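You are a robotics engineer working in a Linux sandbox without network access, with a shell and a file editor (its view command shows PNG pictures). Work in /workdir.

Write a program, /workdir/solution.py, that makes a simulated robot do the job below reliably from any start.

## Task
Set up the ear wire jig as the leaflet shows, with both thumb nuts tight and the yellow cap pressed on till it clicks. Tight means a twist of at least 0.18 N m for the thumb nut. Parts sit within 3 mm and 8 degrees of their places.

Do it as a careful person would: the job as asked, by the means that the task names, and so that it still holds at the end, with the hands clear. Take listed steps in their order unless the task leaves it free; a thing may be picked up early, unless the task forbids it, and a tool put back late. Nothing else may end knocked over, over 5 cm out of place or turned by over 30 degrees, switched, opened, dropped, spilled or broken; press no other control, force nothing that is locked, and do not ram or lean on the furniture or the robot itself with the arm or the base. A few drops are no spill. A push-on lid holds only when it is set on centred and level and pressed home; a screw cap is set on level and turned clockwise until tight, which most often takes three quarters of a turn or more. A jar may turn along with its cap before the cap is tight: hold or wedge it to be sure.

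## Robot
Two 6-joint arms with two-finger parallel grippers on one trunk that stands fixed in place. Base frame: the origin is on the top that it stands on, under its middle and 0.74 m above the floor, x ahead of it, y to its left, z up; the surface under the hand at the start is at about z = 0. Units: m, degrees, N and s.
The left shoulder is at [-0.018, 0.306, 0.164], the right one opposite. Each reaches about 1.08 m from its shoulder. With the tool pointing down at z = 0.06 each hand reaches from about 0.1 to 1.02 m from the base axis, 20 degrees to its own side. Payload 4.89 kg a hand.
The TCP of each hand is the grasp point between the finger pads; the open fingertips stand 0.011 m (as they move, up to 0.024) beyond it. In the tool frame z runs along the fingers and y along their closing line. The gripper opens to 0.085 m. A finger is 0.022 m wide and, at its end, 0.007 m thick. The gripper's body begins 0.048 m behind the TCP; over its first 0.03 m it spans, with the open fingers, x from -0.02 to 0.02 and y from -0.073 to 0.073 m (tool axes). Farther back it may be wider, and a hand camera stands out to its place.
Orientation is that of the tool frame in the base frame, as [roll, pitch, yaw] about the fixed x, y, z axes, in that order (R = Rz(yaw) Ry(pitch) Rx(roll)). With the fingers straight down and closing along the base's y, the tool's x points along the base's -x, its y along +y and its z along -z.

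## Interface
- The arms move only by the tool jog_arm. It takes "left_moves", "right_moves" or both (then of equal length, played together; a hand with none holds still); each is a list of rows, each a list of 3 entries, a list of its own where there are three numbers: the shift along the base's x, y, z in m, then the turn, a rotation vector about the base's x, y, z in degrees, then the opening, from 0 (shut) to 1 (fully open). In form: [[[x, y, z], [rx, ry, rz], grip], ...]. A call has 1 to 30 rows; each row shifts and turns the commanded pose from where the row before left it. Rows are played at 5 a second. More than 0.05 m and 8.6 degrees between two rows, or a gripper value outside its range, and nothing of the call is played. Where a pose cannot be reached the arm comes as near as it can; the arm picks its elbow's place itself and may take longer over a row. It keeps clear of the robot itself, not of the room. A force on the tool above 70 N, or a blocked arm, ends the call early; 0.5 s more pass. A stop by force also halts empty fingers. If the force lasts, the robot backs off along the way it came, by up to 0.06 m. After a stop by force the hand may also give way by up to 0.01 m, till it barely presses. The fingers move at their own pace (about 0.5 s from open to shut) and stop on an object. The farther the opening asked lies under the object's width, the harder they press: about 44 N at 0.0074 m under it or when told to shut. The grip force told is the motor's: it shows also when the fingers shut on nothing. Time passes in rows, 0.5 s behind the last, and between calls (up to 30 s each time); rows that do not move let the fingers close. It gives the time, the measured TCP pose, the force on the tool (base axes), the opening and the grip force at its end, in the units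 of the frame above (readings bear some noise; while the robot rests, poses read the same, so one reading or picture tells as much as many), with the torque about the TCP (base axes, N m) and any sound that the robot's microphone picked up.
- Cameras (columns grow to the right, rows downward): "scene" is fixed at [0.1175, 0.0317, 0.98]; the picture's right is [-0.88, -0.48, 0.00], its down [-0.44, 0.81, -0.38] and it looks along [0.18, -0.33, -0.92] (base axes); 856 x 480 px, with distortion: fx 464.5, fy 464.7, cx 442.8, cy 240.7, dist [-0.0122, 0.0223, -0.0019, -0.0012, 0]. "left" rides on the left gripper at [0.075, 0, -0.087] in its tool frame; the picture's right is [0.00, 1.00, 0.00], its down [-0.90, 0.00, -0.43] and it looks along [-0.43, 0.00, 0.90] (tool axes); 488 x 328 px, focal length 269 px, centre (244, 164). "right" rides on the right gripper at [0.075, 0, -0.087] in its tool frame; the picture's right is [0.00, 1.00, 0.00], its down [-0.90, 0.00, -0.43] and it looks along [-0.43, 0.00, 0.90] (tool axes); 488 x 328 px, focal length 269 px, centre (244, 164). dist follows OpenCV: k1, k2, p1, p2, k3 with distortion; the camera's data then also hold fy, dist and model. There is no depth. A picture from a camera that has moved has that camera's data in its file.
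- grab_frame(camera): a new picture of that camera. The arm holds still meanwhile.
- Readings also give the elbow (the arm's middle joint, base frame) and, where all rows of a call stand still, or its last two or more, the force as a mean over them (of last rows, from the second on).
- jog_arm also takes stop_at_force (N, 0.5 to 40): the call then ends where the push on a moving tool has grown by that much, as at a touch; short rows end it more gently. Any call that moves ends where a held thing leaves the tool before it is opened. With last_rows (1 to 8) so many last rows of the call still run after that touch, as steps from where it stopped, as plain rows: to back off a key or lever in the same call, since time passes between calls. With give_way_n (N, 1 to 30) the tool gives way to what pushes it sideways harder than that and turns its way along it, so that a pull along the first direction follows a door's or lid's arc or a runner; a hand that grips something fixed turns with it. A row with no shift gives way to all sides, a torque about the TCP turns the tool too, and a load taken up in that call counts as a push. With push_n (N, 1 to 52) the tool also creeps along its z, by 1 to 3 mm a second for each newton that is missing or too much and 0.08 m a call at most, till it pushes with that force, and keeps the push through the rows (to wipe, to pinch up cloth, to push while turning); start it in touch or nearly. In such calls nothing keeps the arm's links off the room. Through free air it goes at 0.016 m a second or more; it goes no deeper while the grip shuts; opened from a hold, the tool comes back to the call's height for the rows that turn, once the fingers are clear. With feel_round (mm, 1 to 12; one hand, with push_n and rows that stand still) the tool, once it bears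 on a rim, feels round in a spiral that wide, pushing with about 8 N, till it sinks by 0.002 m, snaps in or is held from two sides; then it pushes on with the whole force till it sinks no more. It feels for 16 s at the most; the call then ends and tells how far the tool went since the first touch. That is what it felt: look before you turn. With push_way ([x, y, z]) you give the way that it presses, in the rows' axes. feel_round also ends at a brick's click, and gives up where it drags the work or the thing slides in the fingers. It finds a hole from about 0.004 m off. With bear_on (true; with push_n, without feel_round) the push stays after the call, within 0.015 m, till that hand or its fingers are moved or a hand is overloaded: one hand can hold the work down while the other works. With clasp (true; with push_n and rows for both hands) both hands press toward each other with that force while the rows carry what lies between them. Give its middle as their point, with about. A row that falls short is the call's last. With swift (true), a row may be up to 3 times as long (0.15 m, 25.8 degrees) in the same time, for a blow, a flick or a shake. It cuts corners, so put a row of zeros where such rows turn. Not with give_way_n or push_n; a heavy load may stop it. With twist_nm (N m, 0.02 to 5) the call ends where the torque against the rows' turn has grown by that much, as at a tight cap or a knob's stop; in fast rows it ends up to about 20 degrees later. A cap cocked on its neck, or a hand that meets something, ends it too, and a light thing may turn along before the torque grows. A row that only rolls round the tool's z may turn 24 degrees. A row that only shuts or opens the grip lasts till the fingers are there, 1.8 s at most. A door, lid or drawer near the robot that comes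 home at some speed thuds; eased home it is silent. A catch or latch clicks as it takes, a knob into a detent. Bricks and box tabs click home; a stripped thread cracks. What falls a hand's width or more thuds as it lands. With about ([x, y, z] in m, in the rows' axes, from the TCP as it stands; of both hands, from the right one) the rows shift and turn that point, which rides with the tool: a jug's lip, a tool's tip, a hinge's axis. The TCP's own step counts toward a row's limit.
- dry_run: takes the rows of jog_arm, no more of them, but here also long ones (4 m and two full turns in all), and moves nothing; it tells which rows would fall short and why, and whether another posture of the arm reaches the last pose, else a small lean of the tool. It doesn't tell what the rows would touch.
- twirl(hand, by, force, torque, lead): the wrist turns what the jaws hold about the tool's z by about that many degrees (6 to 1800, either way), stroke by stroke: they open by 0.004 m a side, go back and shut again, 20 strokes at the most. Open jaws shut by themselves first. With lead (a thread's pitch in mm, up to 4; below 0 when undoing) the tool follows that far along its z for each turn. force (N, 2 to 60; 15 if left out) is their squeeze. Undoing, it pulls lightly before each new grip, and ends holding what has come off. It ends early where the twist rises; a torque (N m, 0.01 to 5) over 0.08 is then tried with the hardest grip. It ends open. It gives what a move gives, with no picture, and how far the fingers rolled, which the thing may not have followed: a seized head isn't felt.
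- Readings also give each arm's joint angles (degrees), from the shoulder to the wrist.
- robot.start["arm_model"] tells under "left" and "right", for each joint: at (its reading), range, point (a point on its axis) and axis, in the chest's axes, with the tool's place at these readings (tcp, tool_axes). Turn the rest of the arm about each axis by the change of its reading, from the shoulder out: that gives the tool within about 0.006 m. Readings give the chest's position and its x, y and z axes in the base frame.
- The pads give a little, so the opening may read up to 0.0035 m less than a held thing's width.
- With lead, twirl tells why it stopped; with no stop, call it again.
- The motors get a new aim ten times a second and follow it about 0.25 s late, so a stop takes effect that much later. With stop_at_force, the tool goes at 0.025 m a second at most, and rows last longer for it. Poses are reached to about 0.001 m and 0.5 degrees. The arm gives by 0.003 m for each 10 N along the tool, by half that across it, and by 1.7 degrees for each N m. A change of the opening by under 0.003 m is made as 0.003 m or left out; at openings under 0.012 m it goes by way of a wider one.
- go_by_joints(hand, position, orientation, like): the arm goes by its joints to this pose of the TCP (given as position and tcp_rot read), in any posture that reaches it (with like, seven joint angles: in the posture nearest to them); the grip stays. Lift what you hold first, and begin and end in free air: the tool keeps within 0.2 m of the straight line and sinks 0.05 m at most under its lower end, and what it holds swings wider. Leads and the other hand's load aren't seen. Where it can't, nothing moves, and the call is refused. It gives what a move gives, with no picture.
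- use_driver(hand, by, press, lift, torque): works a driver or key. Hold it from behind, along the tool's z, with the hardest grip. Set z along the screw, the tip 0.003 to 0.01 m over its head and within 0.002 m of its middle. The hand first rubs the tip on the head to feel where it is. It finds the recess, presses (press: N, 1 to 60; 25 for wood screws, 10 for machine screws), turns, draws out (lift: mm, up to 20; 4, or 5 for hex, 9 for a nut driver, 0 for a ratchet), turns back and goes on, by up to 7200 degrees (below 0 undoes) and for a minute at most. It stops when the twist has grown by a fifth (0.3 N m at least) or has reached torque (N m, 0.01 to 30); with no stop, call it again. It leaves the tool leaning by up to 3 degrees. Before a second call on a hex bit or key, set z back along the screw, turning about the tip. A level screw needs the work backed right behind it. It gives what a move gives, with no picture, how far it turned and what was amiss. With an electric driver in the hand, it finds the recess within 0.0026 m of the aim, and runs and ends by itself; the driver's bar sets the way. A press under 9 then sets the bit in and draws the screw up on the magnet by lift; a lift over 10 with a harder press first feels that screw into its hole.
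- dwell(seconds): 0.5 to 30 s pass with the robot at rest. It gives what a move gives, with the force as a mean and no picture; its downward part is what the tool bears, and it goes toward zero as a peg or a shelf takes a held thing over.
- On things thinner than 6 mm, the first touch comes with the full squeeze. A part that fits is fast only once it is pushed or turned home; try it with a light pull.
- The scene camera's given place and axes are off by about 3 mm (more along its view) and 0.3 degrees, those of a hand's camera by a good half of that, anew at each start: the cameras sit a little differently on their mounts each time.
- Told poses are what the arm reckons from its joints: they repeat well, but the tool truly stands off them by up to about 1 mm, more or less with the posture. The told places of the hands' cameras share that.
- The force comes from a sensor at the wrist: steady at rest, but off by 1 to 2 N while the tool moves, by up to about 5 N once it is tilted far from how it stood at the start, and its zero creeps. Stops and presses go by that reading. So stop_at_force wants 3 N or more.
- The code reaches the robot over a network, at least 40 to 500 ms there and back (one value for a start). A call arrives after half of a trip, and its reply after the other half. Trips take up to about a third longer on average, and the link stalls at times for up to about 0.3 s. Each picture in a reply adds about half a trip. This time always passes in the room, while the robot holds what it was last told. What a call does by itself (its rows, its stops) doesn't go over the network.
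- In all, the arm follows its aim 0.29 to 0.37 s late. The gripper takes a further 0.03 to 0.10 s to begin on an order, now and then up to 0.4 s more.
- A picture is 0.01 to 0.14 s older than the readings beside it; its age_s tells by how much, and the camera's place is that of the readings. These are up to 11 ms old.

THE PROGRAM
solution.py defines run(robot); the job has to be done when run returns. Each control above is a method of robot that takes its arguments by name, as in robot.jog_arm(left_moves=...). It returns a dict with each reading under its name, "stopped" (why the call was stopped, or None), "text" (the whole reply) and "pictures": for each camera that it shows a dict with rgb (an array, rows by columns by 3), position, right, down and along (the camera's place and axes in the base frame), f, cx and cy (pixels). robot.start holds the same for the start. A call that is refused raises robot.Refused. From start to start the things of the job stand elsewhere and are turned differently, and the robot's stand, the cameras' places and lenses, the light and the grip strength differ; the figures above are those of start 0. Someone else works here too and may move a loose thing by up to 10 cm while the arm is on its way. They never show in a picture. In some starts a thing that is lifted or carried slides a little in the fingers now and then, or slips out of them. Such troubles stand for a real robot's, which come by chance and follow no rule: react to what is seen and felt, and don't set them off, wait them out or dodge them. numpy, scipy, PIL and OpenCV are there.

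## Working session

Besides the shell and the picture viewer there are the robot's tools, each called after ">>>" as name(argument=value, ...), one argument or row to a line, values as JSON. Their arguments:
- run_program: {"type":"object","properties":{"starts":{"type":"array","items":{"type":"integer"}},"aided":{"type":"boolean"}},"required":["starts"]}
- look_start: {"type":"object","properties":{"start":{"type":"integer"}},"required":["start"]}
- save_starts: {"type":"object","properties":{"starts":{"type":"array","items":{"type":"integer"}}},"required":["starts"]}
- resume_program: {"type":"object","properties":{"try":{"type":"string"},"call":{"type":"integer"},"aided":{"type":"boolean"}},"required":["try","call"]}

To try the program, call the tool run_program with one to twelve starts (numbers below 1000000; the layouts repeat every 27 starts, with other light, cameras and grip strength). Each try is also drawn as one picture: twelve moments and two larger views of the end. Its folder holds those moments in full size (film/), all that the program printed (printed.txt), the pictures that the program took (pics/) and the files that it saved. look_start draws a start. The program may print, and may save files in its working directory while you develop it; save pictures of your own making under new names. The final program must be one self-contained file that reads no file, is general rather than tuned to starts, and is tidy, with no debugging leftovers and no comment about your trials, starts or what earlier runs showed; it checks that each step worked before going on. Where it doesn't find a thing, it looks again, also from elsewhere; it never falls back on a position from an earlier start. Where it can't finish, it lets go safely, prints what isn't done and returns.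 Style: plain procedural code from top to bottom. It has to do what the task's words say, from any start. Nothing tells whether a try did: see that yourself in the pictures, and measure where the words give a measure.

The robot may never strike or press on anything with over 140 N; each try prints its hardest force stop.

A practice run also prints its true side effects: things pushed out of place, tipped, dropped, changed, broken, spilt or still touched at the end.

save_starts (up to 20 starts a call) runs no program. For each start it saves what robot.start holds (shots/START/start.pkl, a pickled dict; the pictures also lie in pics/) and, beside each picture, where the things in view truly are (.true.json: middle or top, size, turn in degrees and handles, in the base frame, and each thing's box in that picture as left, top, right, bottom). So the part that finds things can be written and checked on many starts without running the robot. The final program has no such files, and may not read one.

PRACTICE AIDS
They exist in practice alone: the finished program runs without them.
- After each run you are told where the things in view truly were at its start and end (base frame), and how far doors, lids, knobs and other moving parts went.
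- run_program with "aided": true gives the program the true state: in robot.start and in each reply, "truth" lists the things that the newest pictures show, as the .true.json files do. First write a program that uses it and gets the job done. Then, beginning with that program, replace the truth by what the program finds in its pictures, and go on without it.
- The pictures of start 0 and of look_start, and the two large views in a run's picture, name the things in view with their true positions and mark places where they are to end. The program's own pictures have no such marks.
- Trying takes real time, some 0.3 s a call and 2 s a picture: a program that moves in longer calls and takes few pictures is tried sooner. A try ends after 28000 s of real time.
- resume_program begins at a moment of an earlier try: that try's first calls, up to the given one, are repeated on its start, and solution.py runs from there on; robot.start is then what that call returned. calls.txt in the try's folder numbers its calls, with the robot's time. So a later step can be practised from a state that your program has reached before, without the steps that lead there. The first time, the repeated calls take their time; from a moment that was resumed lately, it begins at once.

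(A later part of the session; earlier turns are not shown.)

```bash
cd /workdir && ls dev dev/src runs && cat dev/build.py dev/debug.py dev/ed.py dev/lib.py dev/trace.txt
```

```text
dev:
base.py
build.py
cal19.npy
collect.py
debug.py
dry.py
ed.py
edge.py
fake.py
lib.py
m1.png
m2.png
meas1.py
meas2.py
meas3.py
meas4.py
mont.py
src
t_survey.py
tab.py
trace.txt
util.py

dev/src:
a_geometry.py
b_drawings.py
c_robot.py
d_motion.py
e_camera.py
f_jig.py
g_parts.py

runs:
003_start2
004_start0
005_start19
006_start0
007_start19
008_start19
009_start4
010_start4
011_start1
011_start11
011_start22
012_start27
012_start29
012_start30
012_start31
012_start32
012_start33
012_start34
012_start35
012_start36
012_start37
012_start39
012_start40
013_start41
013_start42
013_start43
013_start44
013_start45
013_start46
013_start47
013_start48
013_start50
013_start51
013_start52
013_start53
import glob,sys
# build.py final | dev | <extra run file>
mode=sys.argv[1]
src=''.join(open(f).read() for f in sorted(glob.glob('/workdir/dev/src/[a-z]*.py')))
if mode not in('final','dev'): src+='\n'+open(mode).read()
if mode!='final': src+='\nTRACE='+repr(open('/workdir/dev/trace.txt').read().split())+'\n'+open('/workdir/dev/debug.py').read()
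compile(src,'solution.py','exec')
open('/workdir/solution.py','w').write(src.rstrip()+'\n')
print(len(src.splitlines()),'lines')

# ---- development only
import pickle as _pickle, time as _time, traceback as _tb, sys as _sys
_log = open('log.txt', 'w', buffering=1)
_views = []
_D = dict(n=0, clock=0, truth=None)
def xyz(T): return np.r_[T[:3,3]*1000,Rotation.from_matrix(T[:3,:3]).as_euler('xyz',degrees=True)].round(1).tolist()
def _short(v):
    if isinstance(v,np.ndarray): return xyz(v) if v.shape==(4,4) else (v.round(4).tolist() if v.size<10 else f'arr{v.shape}')
        if 'image' in v: return f"view{v.get('n')}"
        if 'robot' in v: return 's'
        if 'text' in v: return 'reply'
        return {k:_short(x) for k,x in v.items() if k not in('solids','views')}
    if isinstance(v,(list,tuple)): return [_short(x) for x in v] if len(v)<14 else f'list{len(v)}'
    if isinstance(v,(float,np.floating)): return round(float(v),4)
    return v
def log(*a): print(f"[{_D['n']} {_D['clock']:.0f}s cpu{_time.process_time():.0f}]", *a, file=_log)
def _trace(name):
    f = globals().get(name)
    if not f: return
    def g(*a, **k):
        try: r = f(*a, **k)
        except Exception as e:
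            log('!!', name, repr(e)); raise
        log(name, str(_short([x for x in a if not (isinstance(x,dict) and 'robot' in x)]))[:260], str(_short(k) or '')[:100], '->', _short(r)); return r
    globals()[name] = g
class _Robot:
    def __init__(self, robot): self._r = robot; self.start = robot.start; self.Refused = robot.Refused
    def __getattr__(self, name):
        def call(**k):
            _D['n'] += 1
            try: r = getattr(self._r, name)(**k)
            except Exception as e:
                log('REFUSED', name, e); raise
            _D['clock'] = r.get('clock', _D['clock'])
            if name == 'grab_frame': _D['truth'] = r.get('truth')
            elif name == 'dry_run':
                if 'would fall' in r['text']: log('  dry', r['text'][-150:])
            else:
                extra = [l for l in r['text'].split('\n') if not l.startswith(('left_', 'right_', 'chest', 'clock'))]
                o = {a: _short(b) for a, b in k.items() if 'moves' not in a}
                log('  ', name, len(k.get('right_moves', [])), o or '', r['right_position'], r['right_tcp_rot'], 'F', r['right_force'], 'M', r['right_moment'], 'w', r['right_opening'], r['right_grasp_force'], r['stopped'] or '', extra or '')
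            return r
        return call
_make_view = make_view
def make_view(s, picture):
    v = _make_view(s, picture); v['n'] = _D['n']
    _views.append(dict(n=_D['n'], picture=picture, truth=_D['truth'], s={k: (list(x) if isinstance(x,list) else x) for k, x in s.items() if k in ('tool','width','opening','mount','jig','room','leaflet','fixtures','aim')},
        things={k:[{a:b for a,b in t.items() if a!='views'} for t in s[k]] for k in ('loose','seated')}, held=s['held'] and {a:b for a,b in s['held'].items() if a!='views'}))
    return v
for _n in TRACE: _trace(_n)
_run = run
def run(robot):
    try: _run(_Robot(robot))
    except Exception:
        log(_tb.format_exc()); raise
    finally:
        for v in _views: v['picture'] = dict(v['picture'], rgb=cv2.imencode('.png', v['picture']['rgb'])[1])
        _pickle.dump(_views, open('views.pkl', 'wb'))
def sub(p,a,b):
    import glob
    p=glob.glob('/workdir/dev/src/'+p+'*')[0];t=open(p).read();assert t.count(a)==1,(p,a,t.count(a));open(p,'w').write(t.replace(a,b))
# loads the solution's sources into the caller's namespace, plus helpers to load saved pictures as views
import glob,pickle,json,os,sys,time
for _f in sorted(glob.glob('/workdir/dev/src/[a-y]*.py')): exec(compile(open(_f).read(),_f,'exec'))
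np.set_printoptions(suppress=True,precision=4,linewidth=160)
def picture(path):
    d=json.load(open(path.replace('.png','.json')))
    d={k:(np.array(v) if isinstance(v,list) else v) for k,v in d.items()}
    d['rgb']=cv2.imread(path)[:,:,::-1].copy(); return d
def blank(): return dict(room=[],leaflet=[],fixtures=[],loose=[],strangers=[],seated=[],held=None,opening=0.085,width=0.085,mount=np.eye(4))
def save(name,im): cv2.imwrite(name,np.ascontiguousarray(np.clip(im,0,255).astype(np.uint8)[:,:,::-1]) if im.ndim==3 else im)
def grid(ims,cols):
    h=max(i.shape[0] for i in ims);w=max(i.shape[1] for i in ims)
    M=np.zeros(((len(ims)+cols-1)//cols*h,cols*w,3),np.uint8)
    for k,i in enumerate(ims): M[k//cols*h:k//cols*h+i.shape[0],k%cols*w:k%cols*w+i.shape[1]]=np.clip(i if i.ndim==3 else i[...,None],0,255)
    return M
def xyz(T): return np.r_[T[:3,3]*1000,Rotation.from_matrix(T[:3,:3]).as_euler('xyz',degrees=True)].round(1)
OFFY=[0,-.05,-.3,0,-.3,0,0,0,-.1,-.3,-.2,-.2,0,-.15,0,-.1,0,-.2,-.3,-.05,0,-.2,-.35,-.05,0,-.2,0]
def off(s): return np.array([-.05 if s%27 in (15,22) else 0,OFFY[s%27],0])
def load_run(folder):
    L=pickle.load(open(folder+'/views.pkl','rb'))
    for v in L: v['picture']['rgb']=cv2.imdecode(v['picture']['rgb'],1)
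    return L
def true_things(tr):
    if isinstance(tr,dict): tr=tr.get('things') or sum([x['things'] if isinstance(x,dict) else x for x in tr.values()],[])
    return tr or []
DATA=sorted(glob.glob('/workdir/runs/01[1-3]_start*'),key=lambda f:int(f.split('start')[1])%27)
def dataset(folder):
    """state, views (calibrated), merged truth"""
    L=load_run(folder); s=blank(); s.update(L[-1]['s']); views=[]; T={}
    for v in L:
        w=make_view(dict(s,tool=v['s']['tool'],width=v['s']['width']),v['picture']); w['n']=v['n']; w['truth']=true_things(v['truth']); views.append(w)
        for t in w['truth']:
            if not any(u['name']==t['name'] and length(np.array(u['centre'])-t['centre'])<0.004 for u in T.values()): T[len(T)]=t
    return s,views,list(T.values())
def crop(v,p,r=0.03,n=160,things=(),image=None):
    rr=r/((p-v['eye'][:3,3])@v['eye'][:3,2])*v['f'];y,x=np.mgrid[-rr:rr:n*1j,-rr:rr:n*1j];c=pixels(v,p)
    im=np.clip(sample(v['image'] if image is None else image,c+np.dstack([x,y]),cv2.INTER_CUBIC),0,255)
    if image is None: im=np.clip(im*150/max(60,np.median(im)),0,255)
    im=np.ascontiguousarray(im.astype(np.uint8))
    for t in things:
        P,_=part_edges(t['kind'])(apply(inverse(t['pose']),v['eye'][:3,3]))
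        for q in (pixels(v,apply(t['pose'],P))-c+rr)/(2*rr)*(n-1): cv2.circle(im,(int(round(q[0])),int(round(q[1]))),1,(0,255,255),-1)
    return im
def maskim(v):
    im=np.dstack([v['free']*90.]*3).astype(np.float32)
    for c,col in dict(blue=(0,80,255),red=(255,0,0),gold=(255,200,0),black=(160,0,200),white=(255,255,255)).items(): im[v['colours'][c]>0]=col
    return im
match_plate look_at set_jig
```

```bash
cd /workdir && cat dev/src/a_* dev/src/b_* dev/src/c_* dev/src/d_*
```

```text
"""Sets up the ear wire jig with the right arm and its hand camera.

The program finds the jig's plate, surveys the bench, and then takes the leaflet's steps in their
order: find the part, plan a grasp that suits both its present place and its seat, carry it over,
feel it home, fasten it, and look whether it sits.  Poses are 4 x 4 matrices in the base frame.
Lengths are in metres, except in the drawings made with block() and drum(), which are in mm.
"""
import itertools

import cv2
import numpy as np
from scipy.optimize import least_squares
from scipy.sparse.csgraph import dijkstra
from scipy.spatial.transform import Rotation

# ---------------------------------------------------------------- poses and solids

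MM = 0.001
UP = np.array([0.0, 0.0, 1.0])
inverse = np.linalg.inv


def length(v):
    return np.sqrt(np.einsum("...i,...i", v, v))


def unit(v):
    return v / np.maximum(length(v), 1e-12)[..., None]


def angle_between(a, b):
    return np.degrees(np.arccos(np.clip((unit(a) * unit(b)).sum(-1), -1, 1)))


def pose(x=0.0, y=0.0, z=0.0, roll=0.0, pitch=0.0, yaw=0.0):
    T = np.eye(4)
    T[:3, :3] = Rotation.from_euler("xyz", [roll, pitch, yaw], degrees=True).as_matrix()
    T[:3, 3] = x, y, z
    return T


def shifted(T, shift):
    T = T.copy()
    T[..., :3, 3] += shift
    return T


def nudge(step):
    """The pose made of a shift and a rotation vector."""
    T = np.eye(4)
    T[:3, :3] = cv2.Rodrigues(np.asarray(step[3:], float))[0]
    T[:3, 3] = step[:3]
    return T


def apply(T, points):
    return np.asarray(points, float) @ T[:3, :3].T + T[:3, 3]


def turn_between(a, b):
    """The rotation vector, in degrees about the base axes, from pose a to pose b."""
    return Rotation.from_matrix(b[:3, :3] @ a[:3, :3].T).as_rotvec(degrees=True)


def block(x0, x1, y0, y1, z0, z1):
    """A solid is (pose of its middle, half sizes, whether it is round about its z)."""
    low, high = np.array([x0, y0, z0]) * MM, np.array([x1, y1, z1]) * MM
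    return pose(*(low + high) / 2), (high - low) / 2, False


def drum(x, y, radius, z0, z1):
    return block(x - radius, x + radius, y - radius, y + radius, z0, z1)[:2] + (True,)


def placed(T, solids):
    return [(T @ middle, half, is_round) for middle, half, is_round in solids]


def distance(solid, points):
    """Signed distance from points to a solid."""
    T, half, is_round = solid
    x, y, z = np.moveaxis(np.abs((points - T[:3, 3]) @ T[:3, :3]), -1, 0)
    over = np.array([np.hypot(x, y) - half[0], z - half[2]] if is_round
                    else [x - half[0], y - half[1], z - half[2]])
    return np.sqrt((np.maximum(over, 0) ** 2).sum(0)) + np.minimum(over.max(0), 0)


def first_hit(solids, eye, rays):
    """How many ray lengths from the eye each ray meets one of the solids (inf for none)."""
    nearest = np.full(rays.shape[:-1], np.inf)
    for T, half, is_round in solids:
        start = (eye - T[:3, 3]) @ T[:3, :3]
        way = np.moveaxis(rays @ T[:3, :3], -1, 0) + 1e-12
        enter, leave = 0.0, np.inf
        for i in (2,) if is_round else (0, 1, 2):
            middle, spread = -start[i] / way[i], half[i] / np.abs(way[i])
            enter, leave = np.maximum(enter, middle - spread), np.minimum(leave, middle + spread)
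        if is_round:
            square = way[0] ** 2 + way[1] ** 2
            middle = -(start[0] * way[0] + start[1] * way[1]) / square
            spread = np.sqrt(np.maximum(middle ** 2 - (start[:2] @ start[:2] - half[0] ** 2) / square, 0))
            enter, leave = np.maximum(enter, middle - spread), np.minimum(leave, middle + spread)
        nearest = np.where((enter < leave) & (enter < nearest), enter, nearest)
    return nearest


# ---------------------------------------------------------------- drawings

# The jig's frame lies on the bench under the plate's middle: x to the far side, y to the left.
PLATE_TOP = 0.020
PLATE = block(-69, 69, -110, 110, 0, 20)
RACK = block(-59, 58, -312.5, -177.5, 0, 20)
HOLES = {row + str(i + 1): (x, 34 - 34 * i) for row, x in (("A", 8), ("B", -26)) for i in range(4)}
POSTS = [drum(21, 82, 3, 20, 43), drum(-47, 82, 3, 20, 43), drum(47, 34, 5, 20, 40),
         drum(56.8, -45, 3, 20, 27), drum(37.2, -45, 3, 20, 27)]
LUGS = [block(-21, 3, -132, 132, 0, 2.5), drum(-9, 122, 5, 0, 6), drum(-9, -122, 5, 0, 6),
        block(-81, 80, -257, -233, 0, 2.5), drum(-70, -245, 5, 0, 6), drum(70, -245, 5, 0, 6)]
BENCH = block(-390, 420, -410, 1400, -100, 0)
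CLUTTER = block(-2000, 2000, -2000, 2000, -100, 36)
WALLS = [block(-2000, 2000, -900, -425, -800, 2000), block(450, 900, -900, 2000, -800, 2000),
         block(-2000, -208, -500, -197, 253, 291), block(-2000, -225, -500, -405, 253, 2000)]

# The leaflet's frame lies in the middle of its foot, x up its face and z out of it.
LEAFLET_LEAN = 61.5
LEAFLET = block(0, 300, -211, 211, -8, 0)
LEAFLET_ROOM = block(-4, 305, -215, 215, -12, 2)
LEAFLET_STAND = block(70, 195, -215, 215, 0, 120)

# Each part stands on z = 0 of its own frame.  Its first solid has the part's colour.  Bores are
# (x, y, radius, z of the mouth); holds are (x, z, width, height) of the places to grip it by.
PIN = drum(0, 0, 3.9, 0, 13.5)
PIN_MIDDLE = np.mgrid[-1:2:2, -1:2:2, 3:11:2].reshape(3, -1).T * MM
KINDS = {
    "wire guide": dict(
        colour="blue", round=False, pinned=False, solids=[block(-50, 50, -12, 12, 0, 12)],
        bores=[(x, 0, 3.6, z) for x in (-34, 34) for z in (0, 12)],
        holds=[(x, 6, 24, 12) for x in (0, -18, 18, -36, 36)]),
    "thumb nut": dict(
        colour="gold", round=True, pinned=False, solids=[drum(0, 0, 12.6, 4.4, 15), drum(0, 0, 7, 0, 4.4)],
        bores=[(0, 0, 3.3, 0), (0, 0, 3.3, 15)], holds=[(0, 9.5, 25.5, 11)]),
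    "bending lever": dict(
        colour="red", round=False, pinned=False,
        solids=[block(104.5, 164, -7.5, 7.5, 0, 15.5), block(10, 104.5, -6, 6, 0, 12),
                drum(0, 0, 12, 0, 12), drum(45, 0, 3, 12, 26)],
        bores=[(0, 0, 5.4, 0), (0, 0, 5.4, 12)], holds=[(x, 6, 12, 12) for x in (57, 42, 72, 88, 28)]),
    "pivot cap": dict(
        colour="gold", round=True, pinned=False,
        solids=[drum(0, 0, 10.6, 1, 11.8), drum(0, 0, 9.3, 11.8, 14.2), drum(0, 0, 9.7, 0, 1)],
        bores=[(0, 0, 5, 0)], holds=[(0, 6.5, 22, 12)]),
    "nylon roller": dict(
        colour="white", round=True, pinned=False, solids=[drum(0, 0, 9.9, 0, 14)],
        bores=[(0, 0, 3.4, 0), (0, 0, 3.4, 14)], holds=[(0, 7, 20, 14)]),
    "small former": dict(
        colour="red", round=True, pinned=True, solids=[drum(0, 0, 10.8, 13.5, 33.3), PIN],
        bores=[], holds=[(0, 24, 22, 20)]),
    "large former": dict(
        colour="gold", round=True, pinned=True, solids=[drum(0, 0, 16.7, 13.5, 33.5), PIN],
        bores=[], holds=[(0, 24, 34, 20)]),
    "stop peg": dict(
        colour="black", round=True, pinned=True, solids=[drum(0, 0, 6.3, 13.5, 32.8), PIN],
        bores=[], holds=[(0, 24, 13, 20)]),
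}

# What the leaflet shows, in its order: each part and its seat in the jig's frame.
STEPS = [
    ("wire guide", pose(-0.013, 0.082, 0.020)),
    ("thumb nut", pose(0.021, 0.082, 0.032)),
    ("thumb nut", pose(-0.047, 0.082, 0.032)),
    ("bending lever", pose(0.047, 0.034, 0.020, yaw=-90)),
    ("pivot cap", pose(0.047, 0.034, 0.032)),
    ("nylon roller", pose(0.047, -0.011, 0.032)),
] + [(kind, pose(*np.array(HOLES[hole]) * MM, 0.006)) for kind, hole in (
    ("small former", "A2"), ("large former", "B3"),
    ("stop peg", "B1"), ("stop peg", "A4"), ("stop peg", "B4"))]


# ---------------------------------------------------------------- the robot's shape

SHOULDER = np.array([0.06, -0.42, 0.164])
UPPER_ARM, FOREARM, SIDESTEP, WRIST, HAND = 0.425, 0.392, 0.134, 0.1, 0.242
JOINTS_LOW = np.radians([-165, -90, 10, -60, 22, -168])
JOINTS_HIGH = np.radians([165, 107, 162, 265, 158, 168])
JOINT_WEIGHTS = np.array([0.45, 0.35, 0.35, 0.2, 0.2, 0.08])
DOWN = pose(pitch=180)
FULLY_OPEN = 0.085
CAMERA_AT = np.array([0.075, 0, -0.087])
PEDESTAL = [drum(60, -420, 78, 0, 30), drum(60, -420, 70, 0, 70), drum(60, -420, 63, 0, 228)]
TRUNK = [drum(0, 0, 45, 0, 70), block(-100, 74, -30, 30, 60, 108), drum(-10, 0, 35, 100, 900),
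         drum(60, 420, 78, 0, 228), block(-150, 125, 215, 480, 100, 650)]


def joints_for(T):
    """The right arm's six joint angles for tool poses, and whether the joints allow them."""
    x, z = T[..., :3, 0], T[..., :3, 2]
    wrist = T[..., :3, 3] - HAND * z - SHOULDER
    radius = np.maximum(length(wrist[..., :2]), SIDESTEP)
    pan = np.arctan2(wrist[..., 1], wrist[..., 0]) - np.arcsin(SIDESTEP / radius)
    ahead = np.stack([np.cos(pan), np.sin(pan), 0 * pan], -1)
    side = np.cross(UP, ahead)
    link = unit(np.cross(z, side))
    out, high = ((wrist - WRIST * link) * ahead).sum(-1), (wrist - WRIST * link)[..., 2]
    bend = (out ** 2 + high ** 2 - UPPER_ARM ** 2 - FOREARM ** 2) / (2 * UPPER_ARM * FOREARM)
    elbow = np.arccos(np.clip(bend, -1, 1))
    lift = np.arctan2(out, high) - np.arctan2(FOREARM * np.sin(elbow), UPPER_ARM + FOREARM * np.cos(elbow))
    q = np.stack([pan, lift, elbow, lift + elbow + np.arctan2(link[..., 2], (link * ahead).sum(-1)),
                  np.radians(angle_between(z, side)),
                  np.arctan2((x * np.cross(link, z)).sum(-1), -(x * link).sum(-1))], -1)
    return q, (radius > 0.17) & ((q > JOINTS_LOW) & (q < JOINTS_HIGH)).all(-1)


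def arm_at(q):
    """The tool poses and the links, as (one end, other end, radius), at rows of joint angles."""
    pan, lift, elbow, bend, lean, roll = np.moveaxis(q, -1, 0)[..., None]
    ahead = np.concatenate([np.cos(pan), np.sin(pan), 0 * pan], -1)
    side = np.cross(UP, ahead)
    upper, fore, link = (np.sin(a) * ahead + np.cos(a) * UP
                         for a in (lift, lift + elbow, lift + elbow - bend + np.pi / 2))
    z = np.sin(lean) * np.cross(side, link) + np.cos(lean) * side
    x = np.sin(roll) * np.cross(link, z) - np.cos(roll) * link
    knee = SHOULDER + UPPER_ARM * upper
    first = knee + FOREARM * fore
    second = first + SIDESTEP * side
    third = second + WRIST * link
    T = np.tile(np.eye(4), q.shape[:-1] + (1, 1))
    T[..., :3, :] = np.stack([x, np.cross(z, x), z, third + HAND * z], -1)
    return T, [(SHOULDER + 0 * side, SHOULDER + 0.158 * side, 0.06),
               (SHOULDER + 0.138 * side, knee + 0.138 * side, 0.05),
               (knee + 0.02 * side, knee + 0.15 * side, 0.06),
               (knee, first, 0.042),
               (first - 0.018 * side, second, 0.044),
               (second - 0.018 * link, third, 0.043),
               (third - 0.02 * z, third + 0.1 * z, 0.042)]


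def fingertip(opening):
    """How far the fingertips stand beyond the TCP."""
    return np.sqrt(0.0575 ** 2 - (opening / 2 - 0.0057) ** 2) - 0.033


def hand_balls(opening):
    """Balls (x, y, z, radius) in the tool frame that outline the gripper and its camera."""
    pad, tip = opening / 2 / MM, fingertip(opening) / MM
    half = [(x, pad + y, tip - back, 0) for x in (-11, -5.5, 0, 5.5, 11) for y in (0, 7.5)
            for back in (0, 5, 10, 16, 23, 30, 37)] + [(x, pad + 3.7, tip, 0) for x in (-11, 0, 11)]
    for share in np.linspace(0, 1, 7):
        half += [(x * (7 + 6 * share), pad + 12 + 19 * share, tip - 6 - 40 * share, 0) for x in (-1, 0, 1)]
    for share in np.linspace(0, 1, 4):
        half += [(0, pad + 25 + share * (31 - 0.75 * pad), tip - 51 - 43 * share, 10)]
        half += [(x, pad + 7 + share * (6 - pad), (tip - 45) * (1 - share) - 77 * share, 8) for x in (-12, 12)]
    half += [(0, 10, -65, 17), (0, 27, -86, 18), (-41, 6, -97, 17), (-41, 6, -111, 17)]
    half += [(27 * np.cos(a), 27 * np.sin(a), -115, 13) for a in np.radians([18, 54, 90, 126, 162])]
    middle = [(83, 0, -101, 21), (55, 0, -118, 10)]
    return np.vstack([half, np.array(half) * [1, -1, 1, 1], middle]) * MM


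def part_balls(kind, T):
    """Points on a part's outline, as balls without size."""
    points = []
    for middle, half, is_round in placed(T, KINDS[kind]["solids"]):
        if is_round:
            rim = [(np.cos(a), np.sin(a)) for a in np.radians(range(0, 360, 30))]
        else:
            rim = [(x, y) for x in np.linspace(-1, 1, 12) for y in (-1, 0, 1)]
        points += list(apply(middle, [(x, y, z) * half for x, y in rim for z in (-1, 1)]))
    return np.c_[points, np.zeros(len(points))]


def gap_to_solids(points, radii, solids, enough=0.03):
    """For each row of balls, the least gap to the solids; gaps beyond enough are not told apart."""
    gap = np.full(len(points), enough)
    centres = points.mean(1)
    spans = (length(points - centres[:, None]) + radii).max(1)
    for solid in solids:
        rows = np.flatnonzero(distance(solid, centres) - spans < enough)
        top = solid[0][2, 3] + np.abs(solid[0][2, :3]) @ solid[1]
        low = np.flatnonzero((points[rows, :, 2] - radii < top + enough).any(0))
        if len(low):
            gap[rows] = np.minimum(gap[rows], (distance(solid, points[rows][:, low]) - radii[low]).min(1))
    return gap


def carried(T, balls):
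    """The middles of balls that ride on the tool, for rows of tool poses."""
    return balls[:, :3] @ T[:, :3, :3].transpose(0, 2, 1) + T[:, None, :3, 3]


def arm_gap(s, q, opening):
    """For rows of joint angles, the room that is left beyond the arm's safety margins."""
    T, links = arm_at(q)
    hand = hand_balls(opening)
    hand = hand[(hand[:, 3] > 0.009) | (hand[:, 2] > hand[:, 2].max() - MM)]
    shares = np.linspace(0, 1, 9)[:, None]
    points = np.concatenate([a[:, None] + shares * (b - a)[:, None] for a, b, _ in links], 1)
    radii = np.repeat([radius for _, _, radius in links], len(shares))
    room = gap_to_solids(points, radii, s["room"] + s["leaflet"] + s["fixtures"][:2], 0.045) - 0.012
    bench = (points[..., 2] - radii).min(1) - 0.05
    outer = 4 * len(shares)
    points = np.concatenate([points[:, outer:], carried(T, hand)], 1)
    radii = np.r_[radii[outer:], hand[:, 3]]
    gaps = [room, bench, gap_to_solids(points, radii, PEDESTAL, 0.055) - 0.022,
            gap_to_solids(points[:, :-len(hand)], radii[:-len(hand)], TRUNK, 0.045) - 0.012]
    for a, b, radius in links[:2]:
        offsets, span = points - a[:, None], (b - a)[:, None]
        along = np.clip(np.einsum("...i,...i", offsets, span) / length(span) ** 2, 0, 1)
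        gaps.append((length(offsets - along[..., None] * span) - radii).min(1) - radius - 0.024)
    return np.min(gaps, axis=0)


def without(things, but):
    return [thing for thing in things if not any(thing is other for other in but)]


def obstacles(s, but=()):
    """All solids that the hand has to keep clear of, leaving out the things in but."""
    things = without(s["loose"] + s["strangers"] + s["seated"], but)
    return sum((thing["solids"] for thing in things), PEDESTAL + TRUNK + s["room"] + s["leaflet"] + s["fixtures"])


def clearance(s, T, opening, solids, held=None):
    """For rows of tool poses, the hand's gap to the solids and the arm's spare room."""
    q, allowed = joints_for(T)
    balls = hand_balls(opening)
    if held:
        balls = np.vstack([balls, part_balls(held["kind"], held["pose"])])
    hand, arm = np.full((2, len(T)), -1.0)
    if allowed.any():
        arm[allowed] = arm_gap(s, q[allowed], opening)
        allowed = arm > -0.02
    if allowed.any():
        hand[allowed] = gap_to_solids(carried(T[allowed], balls), balls[:, 3], solids)
    return hand, arm


# ---------------------------------------------------------------- moving the arm


class Trouble(Exception):
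    """Something did not go as meant; the step is then tried anew."""


def note(s, reply):
    s["tool"] = pose(*reply["right_position"], *reply["right_tcp_rot"])
    s["width"], s["force"] = reply["right_opening"], np.array(reply["right_force"])
    return reply


def rows_through(poses, opening):
    return [[(b[:3, 3] - a[:3, 3]).tolist(), turn_between(a, b).tolist(), float(min(opening / FULLY_OPEN, 1))]
            for a, b in zip(poses, poses[1:])]


def straight(a, b, pace=0.02):
    """The poses after a on the straight way to b, one for each row."""
    shift, turn = b[:3, 3] - a[:3, 3], turn_between(a, b)
    count = int(max(length(shift) / pace, length(turn) / 8)) + 1
    poses = []
    for share in np.arange(1, count + 1) / count:
        poses.append(shifted(a, share * shift))
        poses[-1][:3, :3] = Rotation.from_rotvec(share * turn, degrees=True).as_matrix() @ a[:3, :3]
    return poses


def play(s, poses, **options):
    """Take the tool through the poses, one row each, and keep track of the commanded pose."""
    for first in range(0, len(poses), 30):
        chain = [s["aim"], *poses[first:first + 30]]
        reply = note(s, s["robot"].jog_arm(right_moves=rows_through(chain, s["opening"]), **options))
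        s["aim"] = s["tool"] if reply["stopped"] else chain[-1]
        if reply["stopped"]:
            break
    return reply


def move(s, poses, **options):
    """A move through free air, which has to arrive."""
    stopped = play(s, poses, **options)["stopped"]
    miss, turn = s["tool"][:3, 3] - s["aim"][:3, 3], turn_between(s["aim"], s["tool"])
    if stopped or length(miss) > 0.006 or length(turn) > 3:
        s["aim"] = s["tool"]
        raise Trouble(stopped or "the arm fell short")
    # The commanded pose is not told, so its estimate is drawn toward each reading.
    s["aim"] = shifted(s["aim"], miss * (0.3 if length(miss) < 0.0012 else 0.8))
    s["aim"][:3, :3] = Rotation.from_rotvec(0.3 * turn, degrees=True).as_matrix() @ s["aim"][:3, :3]


def set_opening(s, opening):
    s["opening"] = opening
    play(s, [s["aim"]])


def joint_way(a, b, pace=0.02):
    """The tool poses, about pace apart, as the joints go evenly from a to b."""
    return arm_at(np.linspace(a, b, int(length((b - a) * JOINT_WEIGHTS) / pace) + 2))[0]


def route(s, start, goal, opening, held):
    """Joint angles to go through from start to goal, clear of all that is known; None if none are found."""
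    solids = obstacles(s) + [CLUTTER]

    def gaps(poses):
        hand, arm = clearance(s, poses, opening, solids, held)
        return np.minimum(hand, arm + 0.005)

    ends = np.array([start, goal])
    end_joints, end_gaps = joints_for(ends)[0], gaps(ends)
    outward = unit((ends[:, :3, 3] - SHOULDER) * [1, 1, 0])
    posts = [shifted(ends, up * UP + out * outward) for up in (0, 0.03, 0.08, 0.2) for out in (0, 0.08, -0.08)]
    posts = np.vstack(posts[1:] + [[pose(0.35, -0.42, z) @ DOWN for z in (0.12, 0.35)]])
    nodes = [np.r_[pan, q[1:5], roll] for q in joints_for(posts)[0]
             for pan, roll in np.linspace(*end_joints[:, [0, 5]], 3).tolist() + [q[[0, 5]]]]
    nodes = np.unique(np.round(nodes, 4), axis=0)
    nodes = np.vstack([end_joints, nodes[gaps(arm_at(nodes)[0]) > 0.015]])
    costs = length((nodes[:, None] - nodes) * JOINT_WEIGHTS) + 0.03
    free = set()
    for _ in range(150):
        total, before = dijkstra(costs, indices=1, return_predecessors=True)
        if total[0] > 100:
            break
        way = [0]
        while way[-1] != 1:
            way.append(before[way[-1]])
        for i, j in set(zip(way, way[1:])) - free:
            poses = joint_way(nodes[i], nodes[j], 0.015)
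            away = length(poses[:, None, :3, 3] - ends[:, :3, 3])
            if (gaps(poses) < np.minimum(0.015, (end_gaps - 0.001 + 0.1 * away).min(1))).any():
                costs[i, j] = costs[j, i] = 1000
                break
            free.add((i, j))
        else:
            return nodes[way]
    return None


def paced(corners, pace):
    """Row poses along a route, easing in and out."""
    fine = np.vstack([joint_way(a, b, 0.002) for a, b in zip(corners, corners[1:])])
    turns = Rotation.from_matrix(fine[1:, :3, :3] @ fine[:-1, :3, :3].transpose(0, 2, 1)).magnitude()
    rows = np.r_[0, np.maximum(length(np.diff(fine[:, :3, 3], axis=0)) / pace, np.degrees(turns) / 7).cumsum()]
    steps = np.r_[0.4, np.ones(int(rows[-1]) + 1), 0.4, 0.1]
    marks = np.searchsorted(rows, steps.cumsum()[:-1] / steps.sum() * rows[-1])
    return list(fine[marks]) + [fine[-1]]


def within_reach(s, poses):
    """Ask the robot whether it could follow the poses."""
    some = [poses[i] for i in np.unique(np.linspace(0, len(poses) - 1, 30).round().astype(int))]
    try:
        text = s["robot"].dry_run(right_moves=rows_through([s["aim"]] + some, s["opening"]))["text"]
    except s["robot"].Refused:
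        return False
    return "would fall short" not in text


def travel(s, goal, beyond=()):
    """Go to goal if there is a clear way, and if the arm could go on from there; tell whether it went."""
    corners = route(s, s["aim"], goal, max(s["opening"], s["width"]), s["held"])
    if corners is None:
        return False
    poses = paced(corners, 0.025 if s["held"] else 0.04)
    if not within_reach(s, poses + list(beyond)):
        return False
    move(s, poses)
    return True
```

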